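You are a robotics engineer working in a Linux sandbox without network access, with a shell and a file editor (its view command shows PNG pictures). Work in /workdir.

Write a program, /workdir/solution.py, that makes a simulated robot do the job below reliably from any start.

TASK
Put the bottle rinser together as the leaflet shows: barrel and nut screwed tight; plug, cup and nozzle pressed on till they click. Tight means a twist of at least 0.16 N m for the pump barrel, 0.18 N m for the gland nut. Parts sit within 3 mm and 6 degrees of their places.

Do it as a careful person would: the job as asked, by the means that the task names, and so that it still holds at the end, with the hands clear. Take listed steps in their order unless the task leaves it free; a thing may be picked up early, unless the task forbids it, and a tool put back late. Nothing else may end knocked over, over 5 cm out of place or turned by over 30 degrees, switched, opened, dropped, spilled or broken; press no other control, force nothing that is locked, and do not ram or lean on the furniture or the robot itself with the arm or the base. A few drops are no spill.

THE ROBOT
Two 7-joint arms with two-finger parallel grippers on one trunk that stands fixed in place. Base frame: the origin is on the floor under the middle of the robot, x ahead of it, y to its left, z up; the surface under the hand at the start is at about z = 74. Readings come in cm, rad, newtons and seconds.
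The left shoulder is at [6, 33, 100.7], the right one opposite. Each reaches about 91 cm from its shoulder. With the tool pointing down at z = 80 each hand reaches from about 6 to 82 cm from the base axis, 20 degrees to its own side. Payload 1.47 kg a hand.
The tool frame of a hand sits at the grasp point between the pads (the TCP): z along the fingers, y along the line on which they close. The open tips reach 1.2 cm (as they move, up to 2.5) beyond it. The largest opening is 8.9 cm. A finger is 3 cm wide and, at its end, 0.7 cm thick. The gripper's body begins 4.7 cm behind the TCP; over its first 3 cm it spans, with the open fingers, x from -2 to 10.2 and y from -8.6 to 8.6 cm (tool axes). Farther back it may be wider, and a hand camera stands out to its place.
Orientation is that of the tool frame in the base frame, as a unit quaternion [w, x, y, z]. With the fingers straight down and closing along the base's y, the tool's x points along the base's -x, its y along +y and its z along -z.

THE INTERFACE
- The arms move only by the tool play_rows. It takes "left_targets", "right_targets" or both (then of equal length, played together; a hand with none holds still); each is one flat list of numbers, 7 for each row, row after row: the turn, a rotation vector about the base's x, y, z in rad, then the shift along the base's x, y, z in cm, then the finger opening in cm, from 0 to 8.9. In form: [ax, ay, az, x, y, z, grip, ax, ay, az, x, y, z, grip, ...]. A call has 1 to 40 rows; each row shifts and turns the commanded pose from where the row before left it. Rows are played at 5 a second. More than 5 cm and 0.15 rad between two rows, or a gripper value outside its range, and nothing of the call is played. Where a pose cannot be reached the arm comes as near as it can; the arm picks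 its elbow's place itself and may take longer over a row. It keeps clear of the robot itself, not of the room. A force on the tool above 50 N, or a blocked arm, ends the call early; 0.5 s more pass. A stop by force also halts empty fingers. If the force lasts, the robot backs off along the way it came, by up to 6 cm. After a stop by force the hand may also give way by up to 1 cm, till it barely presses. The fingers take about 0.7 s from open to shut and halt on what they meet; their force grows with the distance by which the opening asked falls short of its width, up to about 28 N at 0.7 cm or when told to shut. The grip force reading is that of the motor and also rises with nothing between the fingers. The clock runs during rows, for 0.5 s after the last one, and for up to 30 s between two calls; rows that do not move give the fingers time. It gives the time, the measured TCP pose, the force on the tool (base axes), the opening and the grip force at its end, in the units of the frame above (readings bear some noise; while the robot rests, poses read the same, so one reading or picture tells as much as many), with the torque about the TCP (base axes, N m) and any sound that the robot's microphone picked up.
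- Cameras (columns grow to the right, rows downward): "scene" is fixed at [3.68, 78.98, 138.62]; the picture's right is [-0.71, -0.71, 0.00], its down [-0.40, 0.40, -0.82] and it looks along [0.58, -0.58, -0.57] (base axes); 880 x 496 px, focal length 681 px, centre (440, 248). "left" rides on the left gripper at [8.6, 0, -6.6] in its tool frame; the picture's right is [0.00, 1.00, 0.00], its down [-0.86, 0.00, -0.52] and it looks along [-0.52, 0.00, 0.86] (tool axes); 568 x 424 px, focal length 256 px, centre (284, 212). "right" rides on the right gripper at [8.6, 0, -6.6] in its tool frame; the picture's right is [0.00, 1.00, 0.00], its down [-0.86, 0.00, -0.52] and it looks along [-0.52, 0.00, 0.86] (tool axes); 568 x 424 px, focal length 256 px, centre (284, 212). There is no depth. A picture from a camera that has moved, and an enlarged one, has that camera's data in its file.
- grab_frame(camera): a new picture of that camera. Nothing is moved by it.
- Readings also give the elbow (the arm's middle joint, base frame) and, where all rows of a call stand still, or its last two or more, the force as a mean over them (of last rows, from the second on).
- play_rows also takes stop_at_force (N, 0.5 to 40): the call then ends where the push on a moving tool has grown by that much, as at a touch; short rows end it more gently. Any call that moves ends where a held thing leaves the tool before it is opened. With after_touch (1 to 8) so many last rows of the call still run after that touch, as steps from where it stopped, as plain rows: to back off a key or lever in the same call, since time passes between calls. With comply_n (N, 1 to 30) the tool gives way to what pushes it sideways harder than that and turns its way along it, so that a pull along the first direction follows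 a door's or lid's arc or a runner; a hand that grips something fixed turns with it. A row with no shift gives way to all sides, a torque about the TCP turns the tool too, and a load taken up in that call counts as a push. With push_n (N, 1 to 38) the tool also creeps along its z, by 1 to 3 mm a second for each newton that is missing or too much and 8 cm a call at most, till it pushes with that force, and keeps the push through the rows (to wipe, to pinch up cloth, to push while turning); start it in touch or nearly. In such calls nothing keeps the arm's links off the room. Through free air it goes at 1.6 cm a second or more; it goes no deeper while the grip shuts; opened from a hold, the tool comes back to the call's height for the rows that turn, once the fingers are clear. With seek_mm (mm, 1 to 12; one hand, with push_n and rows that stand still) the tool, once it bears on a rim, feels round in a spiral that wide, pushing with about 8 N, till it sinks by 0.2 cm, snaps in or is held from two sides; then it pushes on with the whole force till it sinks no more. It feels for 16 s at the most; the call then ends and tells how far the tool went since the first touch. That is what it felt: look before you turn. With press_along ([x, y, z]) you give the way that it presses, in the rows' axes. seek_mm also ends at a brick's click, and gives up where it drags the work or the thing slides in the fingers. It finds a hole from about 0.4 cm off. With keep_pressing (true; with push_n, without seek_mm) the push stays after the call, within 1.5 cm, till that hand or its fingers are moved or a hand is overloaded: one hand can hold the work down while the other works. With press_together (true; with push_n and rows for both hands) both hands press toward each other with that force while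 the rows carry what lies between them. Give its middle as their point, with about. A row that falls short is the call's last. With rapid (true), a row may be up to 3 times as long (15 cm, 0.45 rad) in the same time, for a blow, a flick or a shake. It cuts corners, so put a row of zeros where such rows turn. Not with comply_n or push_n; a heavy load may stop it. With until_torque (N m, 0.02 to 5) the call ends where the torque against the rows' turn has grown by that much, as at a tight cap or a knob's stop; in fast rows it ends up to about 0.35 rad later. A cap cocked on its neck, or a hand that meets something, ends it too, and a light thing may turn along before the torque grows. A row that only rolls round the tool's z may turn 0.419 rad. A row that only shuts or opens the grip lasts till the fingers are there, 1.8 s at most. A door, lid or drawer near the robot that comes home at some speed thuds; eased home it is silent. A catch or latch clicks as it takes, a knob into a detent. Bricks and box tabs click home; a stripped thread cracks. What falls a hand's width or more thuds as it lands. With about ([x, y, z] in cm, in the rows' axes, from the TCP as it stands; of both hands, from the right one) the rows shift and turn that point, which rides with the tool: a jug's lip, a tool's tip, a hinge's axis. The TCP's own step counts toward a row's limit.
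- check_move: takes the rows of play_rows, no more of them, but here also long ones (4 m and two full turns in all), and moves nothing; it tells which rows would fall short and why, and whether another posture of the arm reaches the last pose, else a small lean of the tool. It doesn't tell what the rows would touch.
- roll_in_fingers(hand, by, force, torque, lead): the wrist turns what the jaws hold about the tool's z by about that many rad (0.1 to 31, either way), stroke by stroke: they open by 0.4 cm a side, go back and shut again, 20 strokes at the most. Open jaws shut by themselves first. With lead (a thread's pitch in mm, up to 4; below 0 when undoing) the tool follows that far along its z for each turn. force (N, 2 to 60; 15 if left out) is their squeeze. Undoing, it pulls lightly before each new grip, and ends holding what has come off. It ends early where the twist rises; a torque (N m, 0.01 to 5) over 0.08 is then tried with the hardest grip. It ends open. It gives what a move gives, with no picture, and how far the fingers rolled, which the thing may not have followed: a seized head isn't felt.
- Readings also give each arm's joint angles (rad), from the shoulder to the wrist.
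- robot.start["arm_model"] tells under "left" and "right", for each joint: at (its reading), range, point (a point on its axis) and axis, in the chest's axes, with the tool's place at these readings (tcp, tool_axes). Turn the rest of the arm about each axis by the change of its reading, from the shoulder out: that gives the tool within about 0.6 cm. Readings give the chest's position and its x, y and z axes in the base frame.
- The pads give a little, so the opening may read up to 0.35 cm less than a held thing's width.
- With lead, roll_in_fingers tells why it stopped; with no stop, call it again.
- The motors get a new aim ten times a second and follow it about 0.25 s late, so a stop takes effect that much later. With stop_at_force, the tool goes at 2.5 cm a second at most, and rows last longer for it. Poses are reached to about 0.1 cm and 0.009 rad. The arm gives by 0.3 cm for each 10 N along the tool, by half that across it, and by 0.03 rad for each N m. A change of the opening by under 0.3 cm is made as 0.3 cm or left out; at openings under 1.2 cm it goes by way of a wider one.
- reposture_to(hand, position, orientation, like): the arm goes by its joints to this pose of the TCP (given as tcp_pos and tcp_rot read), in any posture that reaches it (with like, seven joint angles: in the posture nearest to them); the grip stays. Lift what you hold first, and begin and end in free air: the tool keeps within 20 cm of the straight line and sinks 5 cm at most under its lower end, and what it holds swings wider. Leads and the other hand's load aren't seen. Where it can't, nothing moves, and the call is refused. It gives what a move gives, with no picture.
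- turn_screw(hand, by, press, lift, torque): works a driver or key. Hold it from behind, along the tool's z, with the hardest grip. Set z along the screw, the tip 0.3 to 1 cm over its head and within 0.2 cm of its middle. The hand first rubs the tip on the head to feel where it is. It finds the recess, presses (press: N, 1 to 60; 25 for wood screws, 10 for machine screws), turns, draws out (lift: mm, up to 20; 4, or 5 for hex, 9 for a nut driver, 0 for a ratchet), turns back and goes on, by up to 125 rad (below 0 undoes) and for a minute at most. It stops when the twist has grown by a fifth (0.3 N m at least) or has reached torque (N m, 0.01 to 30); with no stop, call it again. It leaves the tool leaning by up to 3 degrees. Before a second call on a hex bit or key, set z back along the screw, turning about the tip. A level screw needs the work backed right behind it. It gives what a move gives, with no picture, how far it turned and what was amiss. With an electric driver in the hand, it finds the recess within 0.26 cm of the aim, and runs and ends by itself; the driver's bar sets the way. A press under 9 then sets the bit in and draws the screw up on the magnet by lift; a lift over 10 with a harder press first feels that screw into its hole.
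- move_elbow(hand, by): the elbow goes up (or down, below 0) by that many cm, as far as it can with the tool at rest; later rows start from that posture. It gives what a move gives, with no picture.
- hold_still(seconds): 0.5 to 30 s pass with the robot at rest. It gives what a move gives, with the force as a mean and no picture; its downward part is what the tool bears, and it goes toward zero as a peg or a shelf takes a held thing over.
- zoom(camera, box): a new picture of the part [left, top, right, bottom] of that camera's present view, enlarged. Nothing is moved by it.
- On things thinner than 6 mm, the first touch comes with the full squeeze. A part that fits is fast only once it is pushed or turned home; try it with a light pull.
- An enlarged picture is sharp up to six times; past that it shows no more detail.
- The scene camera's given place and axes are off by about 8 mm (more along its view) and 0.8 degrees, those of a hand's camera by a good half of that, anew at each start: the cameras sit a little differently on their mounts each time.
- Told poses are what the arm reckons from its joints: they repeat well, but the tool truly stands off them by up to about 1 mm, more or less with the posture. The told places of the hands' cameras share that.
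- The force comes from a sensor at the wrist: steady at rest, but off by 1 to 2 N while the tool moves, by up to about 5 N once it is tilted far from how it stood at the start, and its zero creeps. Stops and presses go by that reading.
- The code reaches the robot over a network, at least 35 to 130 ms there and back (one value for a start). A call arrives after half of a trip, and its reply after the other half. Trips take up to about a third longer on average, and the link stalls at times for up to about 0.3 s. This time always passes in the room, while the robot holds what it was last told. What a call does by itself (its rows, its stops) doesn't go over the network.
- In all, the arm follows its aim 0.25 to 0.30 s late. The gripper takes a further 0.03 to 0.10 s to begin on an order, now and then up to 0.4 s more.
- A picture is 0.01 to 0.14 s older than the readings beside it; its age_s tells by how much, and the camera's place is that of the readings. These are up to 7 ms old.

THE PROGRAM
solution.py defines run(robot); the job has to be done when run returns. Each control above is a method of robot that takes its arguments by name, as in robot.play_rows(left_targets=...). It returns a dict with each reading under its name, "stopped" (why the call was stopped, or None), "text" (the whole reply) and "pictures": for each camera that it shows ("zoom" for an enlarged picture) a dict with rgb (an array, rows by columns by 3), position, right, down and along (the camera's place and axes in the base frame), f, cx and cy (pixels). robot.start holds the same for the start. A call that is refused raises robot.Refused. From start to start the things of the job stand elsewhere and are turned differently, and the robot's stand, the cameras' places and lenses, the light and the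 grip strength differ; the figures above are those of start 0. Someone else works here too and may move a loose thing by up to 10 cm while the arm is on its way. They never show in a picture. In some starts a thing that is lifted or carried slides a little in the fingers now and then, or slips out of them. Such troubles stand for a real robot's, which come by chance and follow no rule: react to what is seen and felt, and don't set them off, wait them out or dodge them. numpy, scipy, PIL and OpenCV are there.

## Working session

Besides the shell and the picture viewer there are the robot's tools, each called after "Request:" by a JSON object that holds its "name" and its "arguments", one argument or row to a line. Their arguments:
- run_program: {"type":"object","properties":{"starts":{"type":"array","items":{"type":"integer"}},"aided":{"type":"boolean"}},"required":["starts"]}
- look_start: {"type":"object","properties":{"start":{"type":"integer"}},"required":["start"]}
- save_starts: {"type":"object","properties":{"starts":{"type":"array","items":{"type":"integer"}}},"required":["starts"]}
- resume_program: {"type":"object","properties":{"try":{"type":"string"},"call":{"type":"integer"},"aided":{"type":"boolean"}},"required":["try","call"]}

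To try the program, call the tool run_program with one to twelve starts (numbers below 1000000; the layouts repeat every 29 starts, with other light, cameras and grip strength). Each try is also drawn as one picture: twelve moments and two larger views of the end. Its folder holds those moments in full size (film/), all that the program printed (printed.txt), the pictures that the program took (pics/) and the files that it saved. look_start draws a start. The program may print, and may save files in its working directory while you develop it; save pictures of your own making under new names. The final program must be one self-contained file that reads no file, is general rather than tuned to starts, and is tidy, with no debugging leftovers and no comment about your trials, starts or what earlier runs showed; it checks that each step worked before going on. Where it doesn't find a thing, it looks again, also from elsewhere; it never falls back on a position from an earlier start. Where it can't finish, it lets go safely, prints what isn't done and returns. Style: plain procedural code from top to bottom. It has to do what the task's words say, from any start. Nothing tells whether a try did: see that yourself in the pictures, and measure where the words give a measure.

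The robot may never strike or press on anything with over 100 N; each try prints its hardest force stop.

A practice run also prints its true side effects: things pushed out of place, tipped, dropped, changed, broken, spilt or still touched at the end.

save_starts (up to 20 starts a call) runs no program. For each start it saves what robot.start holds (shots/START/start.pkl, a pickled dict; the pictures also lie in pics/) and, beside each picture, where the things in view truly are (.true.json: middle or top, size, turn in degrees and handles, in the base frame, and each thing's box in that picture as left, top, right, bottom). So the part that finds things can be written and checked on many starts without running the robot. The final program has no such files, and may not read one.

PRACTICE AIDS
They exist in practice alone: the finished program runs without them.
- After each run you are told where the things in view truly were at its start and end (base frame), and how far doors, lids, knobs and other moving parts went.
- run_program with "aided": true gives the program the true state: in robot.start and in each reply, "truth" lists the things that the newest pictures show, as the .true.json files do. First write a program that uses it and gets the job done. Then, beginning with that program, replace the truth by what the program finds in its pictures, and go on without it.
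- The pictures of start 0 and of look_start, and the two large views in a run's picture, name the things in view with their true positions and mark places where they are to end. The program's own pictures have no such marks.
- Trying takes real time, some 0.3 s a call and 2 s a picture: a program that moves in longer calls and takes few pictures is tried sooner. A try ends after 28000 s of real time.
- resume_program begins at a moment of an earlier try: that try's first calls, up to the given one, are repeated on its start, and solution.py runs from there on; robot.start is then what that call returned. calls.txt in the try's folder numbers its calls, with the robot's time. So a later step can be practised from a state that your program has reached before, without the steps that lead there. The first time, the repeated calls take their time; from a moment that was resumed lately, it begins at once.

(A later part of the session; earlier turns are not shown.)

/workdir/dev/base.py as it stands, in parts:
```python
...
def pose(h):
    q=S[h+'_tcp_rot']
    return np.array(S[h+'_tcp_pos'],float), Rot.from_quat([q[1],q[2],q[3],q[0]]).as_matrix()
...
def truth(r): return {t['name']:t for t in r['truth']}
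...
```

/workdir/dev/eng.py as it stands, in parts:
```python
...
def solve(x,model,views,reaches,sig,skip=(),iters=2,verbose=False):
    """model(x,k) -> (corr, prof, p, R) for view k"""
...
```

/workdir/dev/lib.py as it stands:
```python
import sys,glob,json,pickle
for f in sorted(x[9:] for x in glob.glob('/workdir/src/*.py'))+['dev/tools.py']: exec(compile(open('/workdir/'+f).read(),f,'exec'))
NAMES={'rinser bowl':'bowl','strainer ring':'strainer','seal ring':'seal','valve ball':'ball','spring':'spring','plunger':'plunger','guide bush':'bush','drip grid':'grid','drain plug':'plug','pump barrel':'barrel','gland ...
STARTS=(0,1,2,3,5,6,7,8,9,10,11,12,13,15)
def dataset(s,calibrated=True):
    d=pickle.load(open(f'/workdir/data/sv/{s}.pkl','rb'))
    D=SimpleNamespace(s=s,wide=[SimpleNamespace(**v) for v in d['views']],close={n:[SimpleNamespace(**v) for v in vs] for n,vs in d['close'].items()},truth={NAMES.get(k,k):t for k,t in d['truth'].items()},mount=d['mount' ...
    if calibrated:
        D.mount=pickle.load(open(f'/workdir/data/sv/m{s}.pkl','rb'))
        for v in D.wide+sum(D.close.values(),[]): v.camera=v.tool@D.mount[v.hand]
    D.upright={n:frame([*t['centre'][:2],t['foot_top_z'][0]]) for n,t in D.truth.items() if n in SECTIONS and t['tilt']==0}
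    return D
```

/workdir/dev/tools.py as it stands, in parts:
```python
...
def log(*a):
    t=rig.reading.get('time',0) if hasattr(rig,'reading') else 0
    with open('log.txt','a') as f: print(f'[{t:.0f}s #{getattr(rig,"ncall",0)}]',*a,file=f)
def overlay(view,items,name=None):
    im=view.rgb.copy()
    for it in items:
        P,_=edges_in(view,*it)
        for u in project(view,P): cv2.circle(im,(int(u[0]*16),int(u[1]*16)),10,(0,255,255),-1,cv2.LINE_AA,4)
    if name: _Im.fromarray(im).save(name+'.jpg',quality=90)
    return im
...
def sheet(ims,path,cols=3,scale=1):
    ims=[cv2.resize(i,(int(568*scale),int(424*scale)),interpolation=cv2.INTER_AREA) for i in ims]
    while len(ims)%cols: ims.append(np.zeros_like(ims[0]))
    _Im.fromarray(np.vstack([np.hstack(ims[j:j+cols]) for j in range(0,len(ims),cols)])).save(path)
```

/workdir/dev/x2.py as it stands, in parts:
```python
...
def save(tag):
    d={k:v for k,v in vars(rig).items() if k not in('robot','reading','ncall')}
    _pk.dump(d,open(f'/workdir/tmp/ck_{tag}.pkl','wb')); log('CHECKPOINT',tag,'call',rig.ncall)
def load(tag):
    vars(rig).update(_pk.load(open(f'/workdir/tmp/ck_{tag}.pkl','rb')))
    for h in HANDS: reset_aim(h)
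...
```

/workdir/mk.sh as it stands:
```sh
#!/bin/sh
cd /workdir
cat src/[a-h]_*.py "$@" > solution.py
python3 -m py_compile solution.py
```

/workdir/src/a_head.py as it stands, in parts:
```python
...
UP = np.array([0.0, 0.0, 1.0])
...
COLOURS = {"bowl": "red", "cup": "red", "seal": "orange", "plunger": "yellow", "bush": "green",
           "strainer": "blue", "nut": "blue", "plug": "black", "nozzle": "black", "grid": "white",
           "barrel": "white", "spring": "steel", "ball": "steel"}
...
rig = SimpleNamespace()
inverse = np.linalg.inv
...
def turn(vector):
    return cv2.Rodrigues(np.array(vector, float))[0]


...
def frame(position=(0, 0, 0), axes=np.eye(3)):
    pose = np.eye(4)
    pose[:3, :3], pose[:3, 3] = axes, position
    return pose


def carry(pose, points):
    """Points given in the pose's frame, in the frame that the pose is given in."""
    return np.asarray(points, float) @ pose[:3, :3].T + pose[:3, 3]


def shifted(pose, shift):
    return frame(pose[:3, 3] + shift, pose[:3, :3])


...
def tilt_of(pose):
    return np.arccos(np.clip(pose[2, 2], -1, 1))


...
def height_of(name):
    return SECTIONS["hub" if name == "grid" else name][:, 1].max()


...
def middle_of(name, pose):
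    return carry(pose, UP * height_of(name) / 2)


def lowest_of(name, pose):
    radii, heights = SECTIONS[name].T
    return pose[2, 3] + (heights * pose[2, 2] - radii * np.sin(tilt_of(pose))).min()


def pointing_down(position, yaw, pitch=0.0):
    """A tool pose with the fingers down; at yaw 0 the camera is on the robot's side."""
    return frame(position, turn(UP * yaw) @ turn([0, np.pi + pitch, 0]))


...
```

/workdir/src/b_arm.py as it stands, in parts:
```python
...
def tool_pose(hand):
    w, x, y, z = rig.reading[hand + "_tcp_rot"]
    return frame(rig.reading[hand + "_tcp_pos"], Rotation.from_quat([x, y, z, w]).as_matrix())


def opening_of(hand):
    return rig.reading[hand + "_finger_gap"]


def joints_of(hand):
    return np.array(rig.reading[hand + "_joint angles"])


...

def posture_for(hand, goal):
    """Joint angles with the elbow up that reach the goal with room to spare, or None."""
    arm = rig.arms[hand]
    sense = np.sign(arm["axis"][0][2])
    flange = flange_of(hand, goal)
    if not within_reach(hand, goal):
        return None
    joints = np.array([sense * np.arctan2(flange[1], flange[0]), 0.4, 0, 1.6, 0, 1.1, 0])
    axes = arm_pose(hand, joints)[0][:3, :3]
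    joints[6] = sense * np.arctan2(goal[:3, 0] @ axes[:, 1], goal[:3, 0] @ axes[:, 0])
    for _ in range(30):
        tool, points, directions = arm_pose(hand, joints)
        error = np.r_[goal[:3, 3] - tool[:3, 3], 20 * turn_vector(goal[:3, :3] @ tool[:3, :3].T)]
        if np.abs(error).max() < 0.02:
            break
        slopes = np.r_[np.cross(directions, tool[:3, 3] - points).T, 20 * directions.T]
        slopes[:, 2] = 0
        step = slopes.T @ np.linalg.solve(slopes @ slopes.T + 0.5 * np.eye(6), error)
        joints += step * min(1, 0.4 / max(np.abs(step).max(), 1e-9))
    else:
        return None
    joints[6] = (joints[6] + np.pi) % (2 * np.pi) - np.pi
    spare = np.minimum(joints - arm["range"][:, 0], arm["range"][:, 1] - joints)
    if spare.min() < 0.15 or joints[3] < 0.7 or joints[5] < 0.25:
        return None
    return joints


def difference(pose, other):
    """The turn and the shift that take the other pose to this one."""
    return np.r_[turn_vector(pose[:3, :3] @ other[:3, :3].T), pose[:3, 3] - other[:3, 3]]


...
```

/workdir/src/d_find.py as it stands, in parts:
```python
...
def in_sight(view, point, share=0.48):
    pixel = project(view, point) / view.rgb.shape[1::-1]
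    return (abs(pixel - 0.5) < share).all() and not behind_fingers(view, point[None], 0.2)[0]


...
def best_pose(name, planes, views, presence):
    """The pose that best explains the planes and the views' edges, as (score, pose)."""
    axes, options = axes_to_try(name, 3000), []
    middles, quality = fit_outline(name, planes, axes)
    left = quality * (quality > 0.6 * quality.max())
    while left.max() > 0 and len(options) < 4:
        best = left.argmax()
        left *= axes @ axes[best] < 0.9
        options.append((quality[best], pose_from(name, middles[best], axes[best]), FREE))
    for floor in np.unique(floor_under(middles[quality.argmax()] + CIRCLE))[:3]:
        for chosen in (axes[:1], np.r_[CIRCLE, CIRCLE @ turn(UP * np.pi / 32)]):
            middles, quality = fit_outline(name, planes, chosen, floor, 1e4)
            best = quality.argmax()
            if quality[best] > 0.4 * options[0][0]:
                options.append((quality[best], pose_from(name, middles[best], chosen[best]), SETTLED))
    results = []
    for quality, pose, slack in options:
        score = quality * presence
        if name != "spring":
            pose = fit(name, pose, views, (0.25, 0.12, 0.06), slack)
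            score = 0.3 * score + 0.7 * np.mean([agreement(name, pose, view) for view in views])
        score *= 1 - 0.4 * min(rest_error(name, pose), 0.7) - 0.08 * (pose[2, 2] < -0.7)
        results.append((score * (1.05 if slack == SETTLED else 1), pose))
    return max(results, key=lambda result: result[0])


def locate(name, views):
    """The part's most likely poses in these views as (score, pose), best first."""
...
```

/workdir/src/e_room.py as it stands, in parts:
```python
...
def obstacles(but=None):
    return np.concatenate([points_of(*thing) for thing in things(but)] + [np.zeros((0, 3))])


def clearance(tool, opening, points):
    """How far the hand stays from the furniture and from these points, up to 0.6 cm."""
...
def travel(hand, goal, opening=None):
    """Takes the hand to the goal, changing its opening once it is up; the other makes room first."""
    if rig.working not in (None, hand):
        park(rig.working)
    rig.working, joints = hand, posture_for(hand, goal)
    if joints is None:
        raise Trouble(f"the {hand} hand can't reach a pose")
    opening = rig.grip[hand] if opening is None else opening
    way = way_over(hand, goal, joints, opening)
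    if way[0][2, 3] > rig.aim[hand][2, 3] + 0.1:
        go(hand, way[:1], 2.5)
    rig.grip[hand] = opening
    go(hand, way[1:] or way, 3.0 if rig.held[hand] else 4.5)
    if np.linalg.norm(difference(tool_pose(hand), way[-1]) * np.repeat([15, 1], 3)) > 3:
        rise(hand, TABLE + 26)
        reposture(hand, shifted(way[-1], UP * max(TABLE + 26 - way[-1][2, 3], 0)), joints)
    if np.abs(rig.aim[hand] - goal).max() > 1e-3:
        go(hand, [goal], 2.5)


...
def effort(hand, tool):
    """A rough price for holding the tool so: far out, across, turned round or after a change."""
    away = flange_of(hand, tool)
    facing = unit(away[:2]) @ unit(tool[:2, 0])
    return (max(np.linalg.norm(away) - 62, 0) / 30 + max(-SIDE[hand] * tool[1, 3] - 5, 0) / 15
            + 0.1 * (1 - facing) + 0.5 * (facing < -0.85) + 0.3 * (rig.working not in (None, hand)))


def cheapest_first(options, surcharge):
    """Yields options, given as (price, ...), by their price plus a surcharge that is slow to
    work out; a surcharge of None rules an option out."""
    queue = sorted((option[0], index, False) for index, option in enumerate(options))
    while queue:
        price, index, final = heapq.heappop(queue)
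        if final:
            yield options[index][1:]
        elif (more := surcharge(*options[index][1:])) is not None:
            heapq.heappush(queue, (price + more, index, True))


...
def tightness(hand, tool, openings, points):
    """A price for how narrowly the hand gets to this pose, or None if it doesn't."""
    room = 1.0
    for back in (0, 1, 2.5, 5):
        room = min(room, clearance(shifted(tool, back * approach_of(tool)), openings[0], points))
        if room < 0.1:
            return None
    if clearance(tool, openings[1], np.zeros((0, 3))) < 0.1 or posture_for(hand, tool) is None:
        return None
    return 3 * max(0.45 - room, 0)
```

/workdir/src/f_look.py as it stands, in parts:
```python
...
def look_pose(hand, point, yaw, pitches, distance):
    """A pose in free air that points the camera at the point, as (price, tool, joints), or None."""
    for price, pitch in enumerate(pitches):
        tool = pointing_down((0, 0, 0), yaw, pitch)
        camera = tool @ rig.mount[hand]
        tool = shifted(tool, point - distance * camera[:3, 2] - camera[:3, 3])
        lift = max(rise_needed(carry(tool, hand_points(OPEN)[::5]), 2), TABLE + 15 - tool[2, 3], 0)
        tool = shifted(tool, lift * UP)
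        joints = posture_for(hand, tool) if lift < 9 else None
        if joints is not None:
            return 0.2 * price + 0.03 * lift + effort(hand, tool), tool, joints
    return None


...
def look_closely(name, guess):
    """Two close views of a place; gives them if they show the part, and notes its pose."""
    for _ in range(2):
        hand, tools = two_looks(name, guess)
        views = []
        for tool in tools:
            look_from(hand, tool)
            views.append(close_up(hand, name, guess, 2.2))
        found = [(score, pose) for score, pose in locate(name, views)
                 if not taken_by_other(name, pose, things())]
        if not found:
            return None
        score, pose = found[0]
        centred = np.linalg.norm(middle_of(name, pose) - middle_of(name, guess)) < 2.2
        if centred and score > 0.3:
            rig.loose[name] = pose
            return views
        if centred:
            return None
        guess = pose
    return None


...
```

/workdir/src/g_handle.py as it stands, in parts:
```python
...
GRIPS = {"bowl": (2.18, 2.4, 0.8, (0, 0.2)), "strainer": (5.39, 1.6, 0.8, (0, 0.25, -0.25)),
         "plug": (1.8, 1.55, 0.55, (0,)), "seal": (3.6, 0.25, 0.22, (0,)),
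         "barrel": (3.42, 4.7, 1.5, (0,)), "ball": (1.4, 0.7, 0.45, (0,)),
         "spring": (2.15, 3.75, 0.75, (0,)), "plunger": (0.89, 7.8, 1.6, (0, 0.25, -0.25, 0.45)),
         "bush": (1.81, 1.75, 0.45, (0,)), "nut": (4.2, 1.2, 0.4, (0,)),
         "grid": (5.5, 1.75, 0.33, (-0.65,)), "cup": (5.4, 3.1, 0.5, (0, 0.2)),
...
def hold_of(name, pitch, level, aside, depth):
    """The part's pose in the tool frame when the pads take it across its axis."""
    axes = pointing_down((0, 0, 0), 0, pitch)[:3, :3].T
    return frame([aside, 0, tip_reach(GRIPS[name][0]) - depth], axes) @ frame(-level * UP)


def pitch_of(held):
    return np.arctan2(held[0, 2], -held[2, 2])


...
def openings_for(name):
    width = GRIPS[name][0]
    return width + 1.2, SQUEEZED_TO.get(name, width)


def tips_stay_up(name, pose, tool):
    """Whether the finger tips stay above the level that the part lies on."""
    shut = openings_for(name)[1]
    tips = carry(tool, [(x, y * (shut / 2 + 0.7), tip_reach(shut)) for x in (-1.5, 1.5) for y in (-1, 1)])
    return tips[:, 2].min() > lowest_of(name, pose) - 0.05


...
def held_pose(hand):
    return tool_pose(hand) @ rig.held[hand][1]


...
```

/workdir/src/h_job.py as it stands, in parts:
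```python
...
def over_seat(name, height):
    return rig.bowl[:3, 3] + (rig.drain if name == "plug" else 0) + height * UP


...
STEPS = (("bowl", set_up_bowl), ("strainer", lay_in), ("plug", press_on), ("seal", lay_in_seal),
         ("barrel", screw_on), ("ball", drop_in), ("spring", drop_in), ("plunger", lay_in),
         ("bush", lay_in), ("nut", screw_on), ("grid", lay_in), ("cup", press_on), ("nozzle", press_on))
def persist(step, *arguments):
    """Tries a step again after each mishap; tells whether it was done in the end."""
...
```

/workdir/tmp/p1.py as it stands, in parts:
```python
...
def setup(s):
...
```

```bash
cd /workdir && cat > dev/ed.py <<'E'
import glob
def sub(k,a,b,n=1):
    f,=glob.glob(f'/workdir/src/{k}_*.py'); s=open(f).read(); assert a in s,(f,a); open(f,'w').write(s.replace(a,b) if n==0 else s.replace(a,b,n))
def func(k,name,new):
    f,=glob.glob(f'/workdir/src/{k}_*.py'); s=open(f).read(); a=s.index(f'def {name}('); b=s.find('\n\n\n',a); b=len(s)-1 if b<0 else b
    new=new.strip('\n'); open(f,'w').write(s[:a]+new+s[b:] if new else s[:a]+s[b+3:])
E
python3 - <<'E'
exec(open('/workdir/dev/ed.py').read())
func('g','fitting_holds','''
def fitting_holds(name):
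    """Holds with which the part can be fitted, as (price, held); the best one comes first."""
    _, level, depth, pitches = GRIPS[name]
    asides = {"grid": (0.9,), "plug": (0,), "ball": (0, 0.6, -0.6, 1, -1)}.get(name, (0, 0.6, -0.6))
    return [(abs(pitch) + abs(aside) + 5 * higher, hold_of(name, pitch, level, aside, depth - higher))
            for pitch in pitches for aside in asides for higher in (0, 0.1)]
''')
E
cat > tmp/p3.py <<'E'
exec(open('/workdir/tmp/p1.py').read().split("if __name__")[0])
D=setup(11); print(D.truth['barrel'],D.truth['plug']); print([(round(a,2),middle_of('barrel',p),p[:3,2]) for a,p in locate('barrel',D.close['barrel'])])
sheet([v.rgb for v in D.close['barrel']+D.close['plug']],'/workdir/tmp/a.png',4,0.7)
E
python3 tmp/p3.py;export OMP_NUM_THREADS=1; python3 tmp/p1.py 6 7 8 9 13
```

```text
{'name': 'pump barrel', 'centre': [62.7, 8.4, 75.7], 'size': [3.4, 3.4, 7.5], 'yaw': -179.0, 'tilt': 90, 'foot_top_z': [73.6, 77.8]} {'name': 'drain plug', 'centre': [62.3, -2.4, 76.2], 'size': [1.8, 1.8, 2.4], 'yaw': -168.0, 'tilt': 0, 'foot_top_z': [75.0, 77.4]}
[(np.float64(0.75), array([63.527, -5.285, 76.71 ]), array([ 0.748, -0.663,  0.   ])), (np.float64(0.68), array([62.708,  8.558, 75.71 ]), array([-0.027,  1.   , -0.   ])), (np.float64(0.12), array([74.858,  6.323, 75.71 ]), array([-0.996,  0.09 ,  0.   ])), (np.float64(0.11), array([50.08 , 12.419, 78.267]), array([-0.548,  0.032,  0.836]))]
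6 look 0.0s seal: direct l b-0.00 lean21 roll0 cl0.60 0.0s | barrel(91): STAND l b-0.62 lean56 roll0 cl0.60 -> [41. 20.] lean36 0.1s | plunger: direct r b0.25 lean14 roll0 cl0.60 0.0s | nut: direct l b-0.00 lean25 roll0 cl0.60 0.1s
7 look 0.1s seal: direct l b-0.00 lean25 roll0 cl0.35 0.0s | barrel(0): STAND l b0.45 lean26 roll-0 cl0.60 -> [39. 20.] lean26 0.4s | plunger: direct r b0.25 lean14 roll-0 cl0.60 0.0s | bush: direct r b-0.00 lean40 roll0 cl0.60 0.0s | cup: direct r b0.20 lean11 roll0 cl0.60 0.1s
8 look 0.1s seal(23): NONE 1.5s | spring(90): LAY r b-1.56 lean15 roll15 cl0.48 -> [ 40. -20.] lean0 1.2s | plunger: direct r b0.25 lean14 roll0 cl0.60 0.0s
9 look 0.0s seal(28): NONE 1.5s | plunger: direct r b0.25 lean14 roll0 cl0.60 0.0s | cup: direct r b-0.00 lean56 roll0 cl0.60 0.0s
13 look 0.1s strainer: direct l b-0.00 lean16 roll0 cl0.60 0.0s | nut: direct r b-0.00 lean24 roll0 cl0.60 0.0s | cup(55): STAND r b0.96 lean12 roll-12 cl0.60 -> [ 39. -20.] lean55 0.1s
```

View /workdir/tmp/a.png

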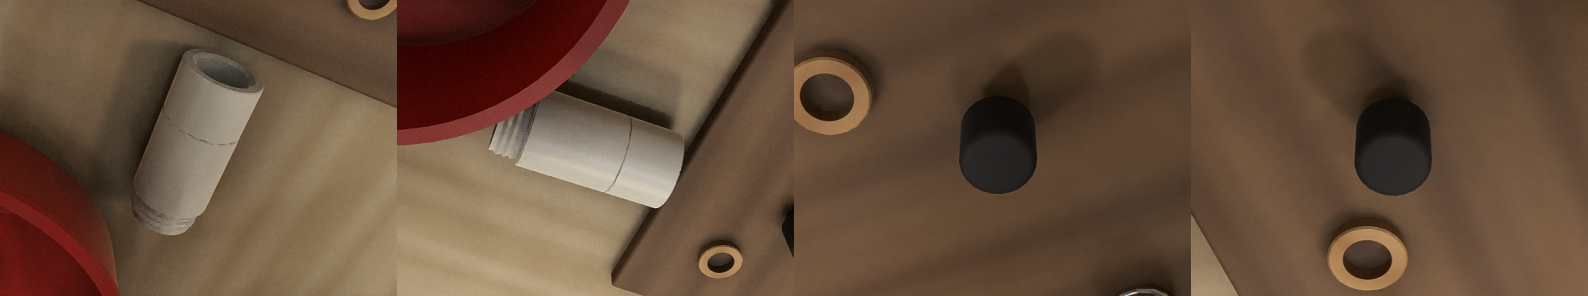

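```bash
cd /workdir && python3 - <<'E'
exec(open('/workdir/dev/ed.py').read())
sub('d','''        score *= 1 - 0.4 * min(rest''','''        score *= 0.3 + 0.7 * np.mean([in_sight(view, middle_of(name, pose), 0.5) for view in views])
        score *= 1 - 0.4 * min(rest''')
sub('f','''        score, pose = found[0]
        centred = np.linalg.norm(middle_of(name, pose) - middle_of(name, guess)) < 2.2
        if centred and score > 0.3:
            rig.loose[name] = pose
            return views
        if centred:
            return None
        guess = pose
''','''        for score, pose in found:
            if np.linalg.norm(middle_of(name, pose) - middle_of(name, guess)) < 2.2 and score > 0.3:
                rig.loose[name] = pose
                return views
        guess = found[0][1]
''')
E
cat > tmp/p3.py <<'E'
exec(open('/workdir/tmp/p1.py').read().split("if __name__")[0])
for s in (8,9):
  D=setup(s); n='seal'; pose=rig.loose[n]; level = turn(UP * np.arctan2(pose[1, 2], pose[0, 2])) @ turn([0, tilt_of(pose), 0])
  for pr,held in fitting_holds(n):
    for spin in (0,np.pi):
        tool=frame(pose[:3, 3], level @ turn(UP * spin))@inverse(held); Z=np.zeros((0,3))
        print(s,pr,spin,tips_stay_up(n,pose,tool),[clearance(shifted(tool,b*UP),4.8,obstacles()) for b in (0,1,2.5,5)],clearance(tool,2.8,Z),posture_for('left',tool))
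E
python3 tmp/p3.py | sed 's/np.float64//g'
```

```text
8 0 0 True [(0.6), (0.6), (0.6), (0.6)] 0.15 None
8 0 3.141592653589793 True [(0.6), (0.6), (0.6), (0.6)] 0.15 None
8 0.5 0 True [(0.6), (0.6), (0.6), (0.6)] 0.35 None
8 0.5 3.141592653589793 True [(0.6), (0.6), (0.6), (0.6)] 0.35 None
8 0.6 0 False [(0.6), (0.6), (0.6), (0.6)] 0.0 None
8 0.6 3.141592653589793 True [(0.6), (0.6), (0.6), (0.6)] 0.15 None
8 1.1 0 True [(0.6), (0.6), (0.6), (0.6)] 0.35 None
8 1.1 3.141592653589793 True [(0.6), (0.6), (0.6), (0.6)] 0.6 None
8 0.6 0 True [(0.6), (0.6), (0.6), (0.6)] 0.15 None
8 0.6 3.141592653589793 False [(0.6), (0.6), (0.6), (0.6)] 0.0 None
8 1.1 0 True [(0.6), (0.6), (0.6), (0.6)] 0.6 None
8 1.1 3.141592653589793 True [(0.6), (0.6), (0.6), (0.6)] 0.35 None
9 0 0 True [(0.35), (0.6), (0.6), (0.6)] 0.0 None
9 0 3.141592653589793 True [(0.35), (0.6), (0.6), (0.6)] 0.0 None
9 0.5 0 True [(0.6), (0.6), (0.6), (0.6)] 0.35 None
9 0.5 3.141592653589793 True [(0.6), (0.6), (0.6), (0.6)] 0.35 None
9 0.6 0 False [(0.6), (0.6), (0.6), (0.6)] 0.0 None
9 0.6 3.141592653589793 True [(0.35), (0.6), (0.6), (0.6)] 0.15 None
9 1.1 0 False [(0.6), (0.6), (0.6), (0.6)] 0.35 None
9 1.1 3.141592653589793 True [(0.6), (0.6), (0.6), (0.6)] 0.35 None
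9 0.6 0 True [(0.35), (0.6), (0.6), (0.6)] 0.15 None
9 0.6 3.141592653589793 False [(0.6), (0.6), (0.6), (0.6)] 0.0 None
9 1.1 0 True [(0.6), (0.6), (0.6), (0.6)] 0.35 None
9 1.1 3.141592653589793 False [(0.6), (0.6), (0.6), (0.6)] 0.35 None
```

```bash
cd /workdir && cat > tmp/p3.py <<'E'
exec(open('/workdir/tmp/p1.py').read().split("if __name__")[0])
import inspect as I
src=open('/workdir/src/b_arm.py').read(); a=src.index('def posture_for'); b=src.index('\n\n\n',a)
exec(src[a:b].replace('def posture_for','def pf').replace('''    else:
        return None''','''    else:
        return ('noconv',joints)''').replace('''0.25:
        return None''','''0.25:
        return ('lim',joints)'''))
D=setup(8)
for p in ([48.7,43,77],[40,20,79],[65,33,77],[80,33,77]):
  for pitch in (-0.6,-0.3,0,0.2,0.4,0.6,0.8,1.0): print(p,pitch,pf('left',pointing_down(p,np.pi+np.arctan2(p[1]-33,p[0]-6),pitch)))
E
python3 tmp/p3.py | sed 's/np.float64//g'
```

```text
[48.7, 43, 77] -0.6 [-0.23   0.656  0.     1.712  0.     1.374  0.   ]
[48.7, 43, 77] -0.3 [-0.229  0.425  0.     2.061  0.     0.955  0.   ]
[48.7, 43, 77] 0 [-0.229  0.261  0.     2.365  0.     0.515  0.   ]
[48.7, 43, 77] 0.2 ('lim', array([-0.229,  0.207,  0.   ,  2.539, -0.   ,  0.195,  0.   ]))
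[48.7, 43, 77] 0.4 ('lim', array([-0.229,  0.22 ,  0.   ,  2.68 ,  0.   , -0.158, -0.   ]))
[48.7, 43, 77] 0.6 ('lim', array([-0.229,  0.319,  0.   ,  2.772,  0.   , -0.549,  0.   ]))
[48.7, 43, 77] 0.8 ('lim', array([-0.229,  0.506,  0.   ,  2.799,  0.   , -0.964,  0.   ]))
[48.7, 43, 77] 1.0 ('lim', array([-0.229,  0.743,  0.   ,  2.755,  0.   , -1.357,  0.   ]))
[40, 20, 79] -0.6 [0.366 0.412 0.    2.052 0.    1.278 0.   ]
[40, 20, 79] -0.3 [0.366 0.185 0.    2.35  0.    0.906 0.   ]
[40, 20, 79] 0 [0.366 0.009 0.    2.63  0.    0.502 0.   ]
[40, 20, 79] 0.2 ('lim', array([ 0.366, -0.055,  0.   ,  2.799, -0.   ,  0.198,  0.   ]))
[40, 20, 79] 0.4 ('lim', array([ 0.366, -0.038,  0.   ,  2.94 ,  0.   , -0.16 ,  0.   ]))
[40, 20, 79] 0.6 ('lim', array([ 0.366,  0.106,  0.   ,  3.032,  0.001, -0.596,  0.   ]))
[40, 20, 79] 0.8 ('lim', array([ 0.366,  0.394,  0.   ,  3.047,  0.   , -1.099,  0.   ]))
[40, 20, 79] 1.0 ('lim', array([ 0.366,  0.734,  0.   ,  2.978,  0.001, -1.571,  0.   ]))
[65, 33, 77] -0.6 None
[65, 33, 77] -0.3 [ 0.     0.892  0.     1.256 -0.     1.293  0.   ]
[65, 33, 77] 0 [ 0.001  0.652  0.     1.717 -0.     0.772  0.   ]
[65, 33, 77] 0.2 [ 0.001  0.564  0.     1.943 -0.     0.434  0.   ]
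[65, 33, 77] 0.4 ('lim', array([ 0.   ,  0.532,  0.   ,  2.118, -0.   ,  0.092,  0.001]))
[65, 33, 77] 0.6 ('lim', array([ 0.001,  0.56 ,  0.   ,  2.24 ,  0.001, -0.258, -0.   ]))
[65, 33, 77] 0.8 ('lim', array([ 0.001,  0.648,  0.   ,  2.302,  0.   , -0.609, -0.   ]))
[65, 33, 77] 1.0 ('lim', array([ 0.001,  0.786,  0.   ,  2.298,  0.   , -0.943,  0.   ]))
[80, 33, 77] -0.6 None
[80, 33, 77] -0.3 None
[80, 33, 77] 0 None
[80, 33, 77] 0.2 [ 0.     1.065  0.     1.035 -0.     0.841  0.   ]
[80, 33, 77] 0.4 [ 0.     0.936  0.     1.365 -0.     0.44   0.   ]
[80, 33, 77] 0.6 ('lim', array([ 0.   ,  0.899,  0.   ,  1.562, -0.001,  0.08 ,  0.001]))
[80, 33, 77] 0.8 ('lim', array([ 0.001,  0.93 ,  0.   ,  1.667,  0.001, -0.255, -0.001]))
[80, 33, 77] 1.0 ('lim', array([ 0.001,  1.014,  0.   ,  1.692,  0.   , -0.565, -0.   ]))
```

```bash
cd /workdir && python3 - <<'E'
exec(open('/workdir/dev/ed.py').read())
sub('b','''        slopes[:, 2] = 0
        step = slopes.T @ np.linalg.solve(slopes @ slopes.T + 0.5 * np.eye(6), error)
''','''        eased = slopes * [1, 1, 0.02, 1, 0.2, 1, 1]
        step = eased.T @ np.linalg.solve(slopes @ eased.T + 0.1 * np.eye(6), error)
''')
sub('b','joints[3] < 0.7 or joints[5] < 0.25:','joints[3] < 0.7 or abs(joints[4]) > 1.9:')
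sub('e','''    if clearance(tool, openings[1], np.zeros((0, 3))) < 0.1 or posture_for(hand, tool) is None:
        return None
    return 3 * max(0.45 - room, 0)
''','''    joints = posture_for(hand, tool)
    if joints is None or clearance(tool, openings[1], np.zeros((0, 3))) < 0.1:
        return None
    return 3 * max(0.45 - room, 0) + awkwardness(joints)
''')
sub('e','def cheapest_first(','''def awkwardness(joints):
    """A price for a wrist that is near the end of its turn, straight or bent backward."""
    return max(abs(joints[6]) - 2.4, 0) + np.clip(0.3 - joints[5], 0, 0.4) + max(abs(joints[4]) - 1.2, 0)


def cheapest_first(''')
sub('e','''    if np.linalg.norm(difference(tool_pose(hand), way[-1]) * np.repeat([15, 1], 3)) > 3:
''','''    short = np.linalg.norm(difference(tool_pose(hand), way[-1]) * np.repeat([15, 1], 3))
    if short > 2 or abs(joints_of(hand)[4] - joints[4]) > 1.8:
''')
sub('f','''            return 0.2 * price + 0.03 * lift + effort(hand, tool), tool, joints''','''            return 0.2 * price + 0.03 * lift + effort(hand, tool) + awkwardness(joints), tool, joints''')
sub('f','''        if joints is not None:
            return 0.2''','''        if joints is not None and joints[5] > 0.2:
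            return 0.2''')
E
cat > dev/trace.py <<'E'

# ======================== development tracer
import traceback as _tb
cv2.setNumThreads(1)
_N={'rinser bowl':'bowl','strainer ring':'strainer','seal ring':'seal','valve ball':'ball','guide bush':'bush','drip grid':'grid','drain plug':'plug','pump barrel':'barrel','gland nut':'nut','bottle cup':'cup','spray nozzle':'nozzle'}
TR={}; _SH=[]; _LAST=[]; _AG=[]
def _f(x,n=2): return '['+' '.join(f'{v:.{n}f}' for v in np.ravel(x))+']'
def _P(T): return 'None' if T is None else f'{_f(T[:3,3])} t{np.degrees(tilt_of(T)):.1f}'
def _err(n,T): return f' err{_f(middle_of(n,T)-TR[n]["centre"])} tt{TR[n]["tilt"]}' if n in TR and T is not None else ''
def shot(v,items,label):
    im=overlay(v,items); im=cv2.resize(im,(378,282),interpolation=cv2.INTER_AREA); cv2.putText(im,f'{rig.ncall} {label}',(4,16),0,0.5,(255,255,0),1,cv2.LINE_AA)
    _os.makedirs('dbg',exist_ok=True); _Im.fromarray(im).save(f'dbg/{rig.ncall:04d}_{len(_SH)%10}_{label.replace(" ","_")}.jpg',quality=85); _SH.append(0)
def _wrap(name):
    def deco(w):
        f=globals()[name]; globals()[name]=lambda *a,**k:w(f,*a,**k)
    return deco
@_wrap('call')
def _(f,control,**a):
    rig.ncall=getattr(rig,'ncall',0)+1; r=f(control,**a)
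    if isinstance(r.get('truth'),list):
        for t in r['truth']: TR[_N.get(t['name'],t['name'])]=t
    h=a.get('hand') or ('left' if 'left_targets' in a else 'right' if 'right_targets' in a else None)
    ex=[l for l in r['text'].split('\n') if l.startswith(('heard','stops so','stopped')) or 'short' in l]
    if h and (ex or control=='reposture_to'): log('      ',control,h,{k:v for k,v in a.items() if k in('push_n','stop_at_force','until_torque')},_f(r[h+'_tcp_pos']),' | '.join(ex).replace('; the commanded pose is now the measured one','').replace('the force on the tool changed by as much as was asked','touch')[:200])
    return r
@_wrap('zoom_on')
def _(f,*a): v=f(*a); _LAST.append(v); del _LAST[:-6]; return v
@_wrap('agreement')
def _(f,*a): s=f(*a); _AG.append((s,a)); del _AG[:-60]; return s
@_wrap('travel')
def _(f,hand,goal,*a):
    f(hand,goal,*a); j=posture_for(hand,goal); d=joints_of(hand)-j; e=difference(tool_pose(hand),goal)
    if abs(d[[4,6]]).max()>0.7 or np.linalg.norm(e[3:])>0.4 or np.linalg.norm(e[:3])>0.03: log('      posture',hand,_f(joints_of(hand),1),'planned',_f(j,1),'off',_f(e))
@_wrap('calibrate')
def _(f,hand,bowl,count):
    m=rig.mount[hand]
    try: b=f(hand,bowl,count)
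    finally: log('  calib',hand,_f(difference(rig.mount[hand],m)*np.repeat([57.3,1],3)),'agree',_f([s for s,_ in _AG[-count:]]))
    log('    bowl',_P(b)+_err('bowl',b)); return b
@_wrap('find_parts')
def _(f,views):
    t=_tm.process_time(); f(views); log(f'  parts {_tm.process_time()-t:.0f}s',' '.join(f'{n}{_f(middle_of(n,p)[:2],0)}'+(f'!{np.linalg.norm(middle_of(n,p)-TR[n]["centre"]):.1f}' if n in TR and np.linalg.norm(middle_of(n,p)-TR[n]["centre"])>1 else '') for n,p in rig.loose.items()),'missing',[n for n in COLOURS if n not in rig.loose and n not in rig.fitted])
    _pk.dump([{**vars(v),'blurred':{}} for v in views],open(f'survey{rig.surveys}.pkl','wb')) if rig.surveys>1 else None
_LOC=[]
@_wrap('locate')
def _(f,n,vs): r=f(n,vs); _LOC[:]=[r,vs]; return r
@_wrap('look_closely')
def _(f,n,g):
    vs=f(n,g); p=rig.loose[n] if vs else None
    log('  look',n,_P(p)+_err(n,p),'scores',_f([s for s,_ in _LOC[0][:3]]))
    for v in _LOC[1]: shot(v,[(n,p)] if vs else [],'look '+n)
    if not vs: _pk.dump([{**vars(v),'blurred':{}} for v in _LOC[1]],open(f'miss{rig.ncall}.pkl','wb'))
    return vs
@_wrap('take')
def _(f,n,hand,held,tool,views):
    log('  take',n,hand,f'pitch {pitch_of(held):.2f} lean {np.degrees(np.arccos(-tool[2,2].clip(-1,1))):.0f} roll {np.degrees(tool[2,1]):.0f} clear {clearance(tool,openings_for(n)[0],obstacles(n)):.2f}',_f(held[:3,3])); f(n,hand,held,tool,views)
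@_wrap('see_held')
def _(f,hand):
    n,h0=rig.held[hand]; _AG.clear()
    try: f(hand)
    finally:
        h=rig.held[hand][1]
        if _AG: s,a=max(_AG,key=lambda x:x[0]); shot(a[2],[(n,a[1])],'held '+n)
        log('    held',n,'gap',opening_of(hand),'moved',_f(middle_of(n,h)-middle_of(n,h0)),f'{np.degrees(pitch_of(h)-pitch_of(h0)):.1f}deg agree',_f([s for s,_ in _AG]))
@_wrap('put_down')
def _(f,hand,place): n=rig.held[hand][0]; f(hand,place); log('  put down',n,_P(rig.loose[n]),f'low {lowest_of(n,rig.loose[n]):.2f}')
@_wrap('hover')
def _(f,hand,n):
    b=rig.bowl; m=f(hand,n); s,a=_AG[-1]; shot(a[2],[(a[0],a[1],a[3])],'guide '+n)
    log('    hover',n,'bowl moved',_f((rig.bowl-b)[:2,3]),f'{_AG[-2][0]:.2f} guide',_f((m-over_seat(n,0))[:2]),f'{s:.2f}'); rig._mid=m; return m
@_wrap('align')
def _(f,hand,goal,point,*a):
    c=rig.ncall; f(hand,goal,point,*a); e=np.linalg.norm((carry(tool_pose(hand),point)-carry(goal,point))[:2])
    if rig.ncall-c>10 or e>0.06: log('      align',(rig.ncall-c)//2,f'{e:.3f}')
@_wrap('put_on')
def _(f,n): h=f(n); log('  put on',n,_P(shifted(held_pose(h),-rig._mid)),'F',_f(rig.reading[h+'_mean force'],1)); return h
@_wrap('inspect')
def _(f,n,g):
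    p=f(n,g); ag=_AG[-2*len(g):]; k=int(np.argmax([ag[2*i][0]+ag[2*i+1][0] for i in range(len(g))]))
    for s,a in ag[2*k:2*k+2]: shot(a[2],[(n,a[1],a[3])],'check '+n)
    log('  inspect',n,_P(p and None if False else (None if p is None else shifted(p,-(rig.drain if n=='plug' else 0*UP)))),_f([s for s,_ in ag[2*k:2*k+2]]),'true',_f(np.array(TR[n]['centre'])-TR['bowl']['centre']+[0,0,3-height_of(n)/2],1) if n in TR and 'bowl' in TR else ''); return p
@_wrap('see_screwed')
def _(f,hand,n):
    try: f(hand,n)
    finally:
        s,a=max(_AG[-3:],key=lambda x:x[0]); log('    screwed',n,_f(rig.fitted.get(n,0)),f't{np.degrees(tilt_of(a[1])):.1f} {s:.2f}',_f(rig.bowl[:2,3])); shot(a[2],[(a[0],a[1],a[3])],'screw '+n)
_TW=[]
@_wrap('twist_on')
def _(f,*a): t=f(*a); _TW.append(t); return t
@_wrap('tighten')
def _(f,*a): _TW.clear(); t=f(*a); log('  tighten',f'{t:.2f}',_f(np.array(_TW)-_TW[0])); return t
@_wrap('press')
def _(f,h): z=tool_pose(h)[2,3]; r=f(h); log('  press',r,f'{tool_pose(h)[2,3]-z:.2f}'); return r
@_wrap('shows_in_bore')
def _(f,v,n): r=f(v,n); shot(v,[],'bore '+n); _pk.dump(({**vars(v),'blurred':{}},rig.bowl),open(f'bore_{n}_{rig.ncall}.pkl','wb')); log('  bore',n,r); return r
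@_wrap('find_drain')
def _(f,views): f(views); log('  drain',_f(rig.drain),f'{np.linalg.norm(rig.drain):.2f}',_f([s for s,_ in _AG[-2:]]))
def print(*a): log('!!',*a); __builtins__['print'](*a) if isinstance(__builtins__,dict) else __builtins__.print(*a)
_SKIP=('robot','reading','ncall')
@_wrap('persist')
def _(f,step,*a):
    log('==',step.__name__,*a,f'cpu {_tm.process_time():.0f}')
    if a and step is not park: _pk.dump({k:(v.astype(np.float16) if k=='ground' and False else v) for k,v in vars(rig).items() if k not in('robot',) and k!='reading'}|{'reading':{k:v for k,v in rig.reading.items() if k!='pictures'}},__import__('gzip').open(f'ck_{a[0]}.pkl','wb',1))
    return f(step,*a)
_run=run
def run(robot):
    try:
        if globals().get('RESUME'):
            d,n=RESUME; vars(rig).update(_pk.load(__import__('gzip').open(f'/workdir/runs/{d}/ck_{n}.pkl'))); rig.robot=robot
            steps=list(STEPS)[[s for s,_ in STEPS].index(n):]
            for s,fn in steps:
                if not persist(fn,s) or s==globals().get('UNTIL'): break
        else: _run(robot)
    except Exception: log('CRASH',_tb.format_exc()); raise
    log('END',f'cpu {_tm.process_time():.0f}')
E
cat > dev/sh.py <<'E'
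import sys,glob
from PIL import Image
# usage: sh.py run first last [pattern] ; several runs separated by commas
ims=[]
for r in sys.argv[1].split(','):
    for d in sorted(glob.glob(f'/workdir/runs/{r}')):
        for f in sorted(glob.glob(d+'/dbg/*.jpg')):
            n=int(f.split('/')[-1][:4])
            if int(sys.argv[2])<=n<=int(sys.argv[3]) and (len(sys.argv)<5 or any(p in f.split('/')[-1] for p in sys.argv[4].split(','))): ims.append(Image.open(f))
ims=ims[:25]; c=min(5,len(ims)); r=(len(ims)+c-1)//c; S=Image.new('RGB',(378*c,282*r))
for k,i in enumerate(ims): S.paste(i,(378*(k%c),282*(k//c)))
S.save('/workdir/tmp/a.png')
E
cat > lg.sh <<'E'
#!/bin/sh
for d in /workdir/runs/$1; do echo "#### $d"; sed 's/   */  /g' $d/log.txt | grep -E "${2:-.}" | cut -c1-${3:-220}; done
E
export OMP_NUM_THREADS=1; python3 tmp/p1.py 3 8 9 11 12 13; ./mk.sh dev/tools.py dev/trace.py
```

```text
3 look 0.1s strainer: direct l b-0.25 lean6 roll0 cl0.60 0.1s | seal: direct l b-0.00 lean24 roll0 cl0.60 0.0s | barrel(90): LAY l b-1.57 lean30 roll-29 cl0.60 -> [40. 20.] lean0 1.5s | nut: direct r b-0.00 lean22 roll0 cl0.60 0.0s | cup(54): LAY r b1.55 lean34 roll0 cl0.60 -> [ 40. -20.] lean34 0.5s
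8 look 0.3s seal: direct l b-0.00 lean23 roll0 cl0.60 0.1s | spring(90): LAY r b-1.56 lean15 roll15 cl0.48 -> [ 40. -20.] lean0 1.8s | plunger: direct r b0.25 lean14 roll0 cl0.60 0.1s
9 look 0.0s seal: direct l b-0.00 lean28 roll0 cl0.60 0.1s | plunger: direct r b0.25 lean14 roll0 cl0.60 0.0s | cup: direct r b-0.00 lean56 roll0 cl0.60 0.0s
11 look 0.0s strainer: direct l b-0.25 lean8 roll0 cl0.60 0.1s | barrel(90): STAND l b0.96 lean35 roll0 cl0.60 -> [39. 19.] lean55 0.2s | plunger: direct r b0.25 lean14 roll0 cl0.60 0.0s | cup(0): STAND l b0.62 lean36 roll0 cl0.60 -> [39. 19.] lean36 0.3s
12 look 0.1s strainer: direct l b-0.00 lean12 roll0 cl0.60 0.0s | barrel(0): STAND r b0.45 lean26 roll0 cl0.57 -> [ 37. -21.] lean26 1.8s | spring(90): STAND r b0.96 lean38 roll15 cl0.60 -> [ 41. -22.] lean55 0.5s | plunger: direct r b0.25 lean14 roll0 cl0.60 0.2s | cup: direct r b0.20 lean11 roll0 cl0.60 0.0s
13 look 0.1s strainer: direct l b-0.00 lean16 roll0 cl0.60 0.0s | nut: direct r b-0.00 lean24 roll0 cl0.60 0.0s | cup(55): STAND r b0.96 lean12 roll-12 cl0.60 -> [ 39. -19.] lean55 0.2s
```

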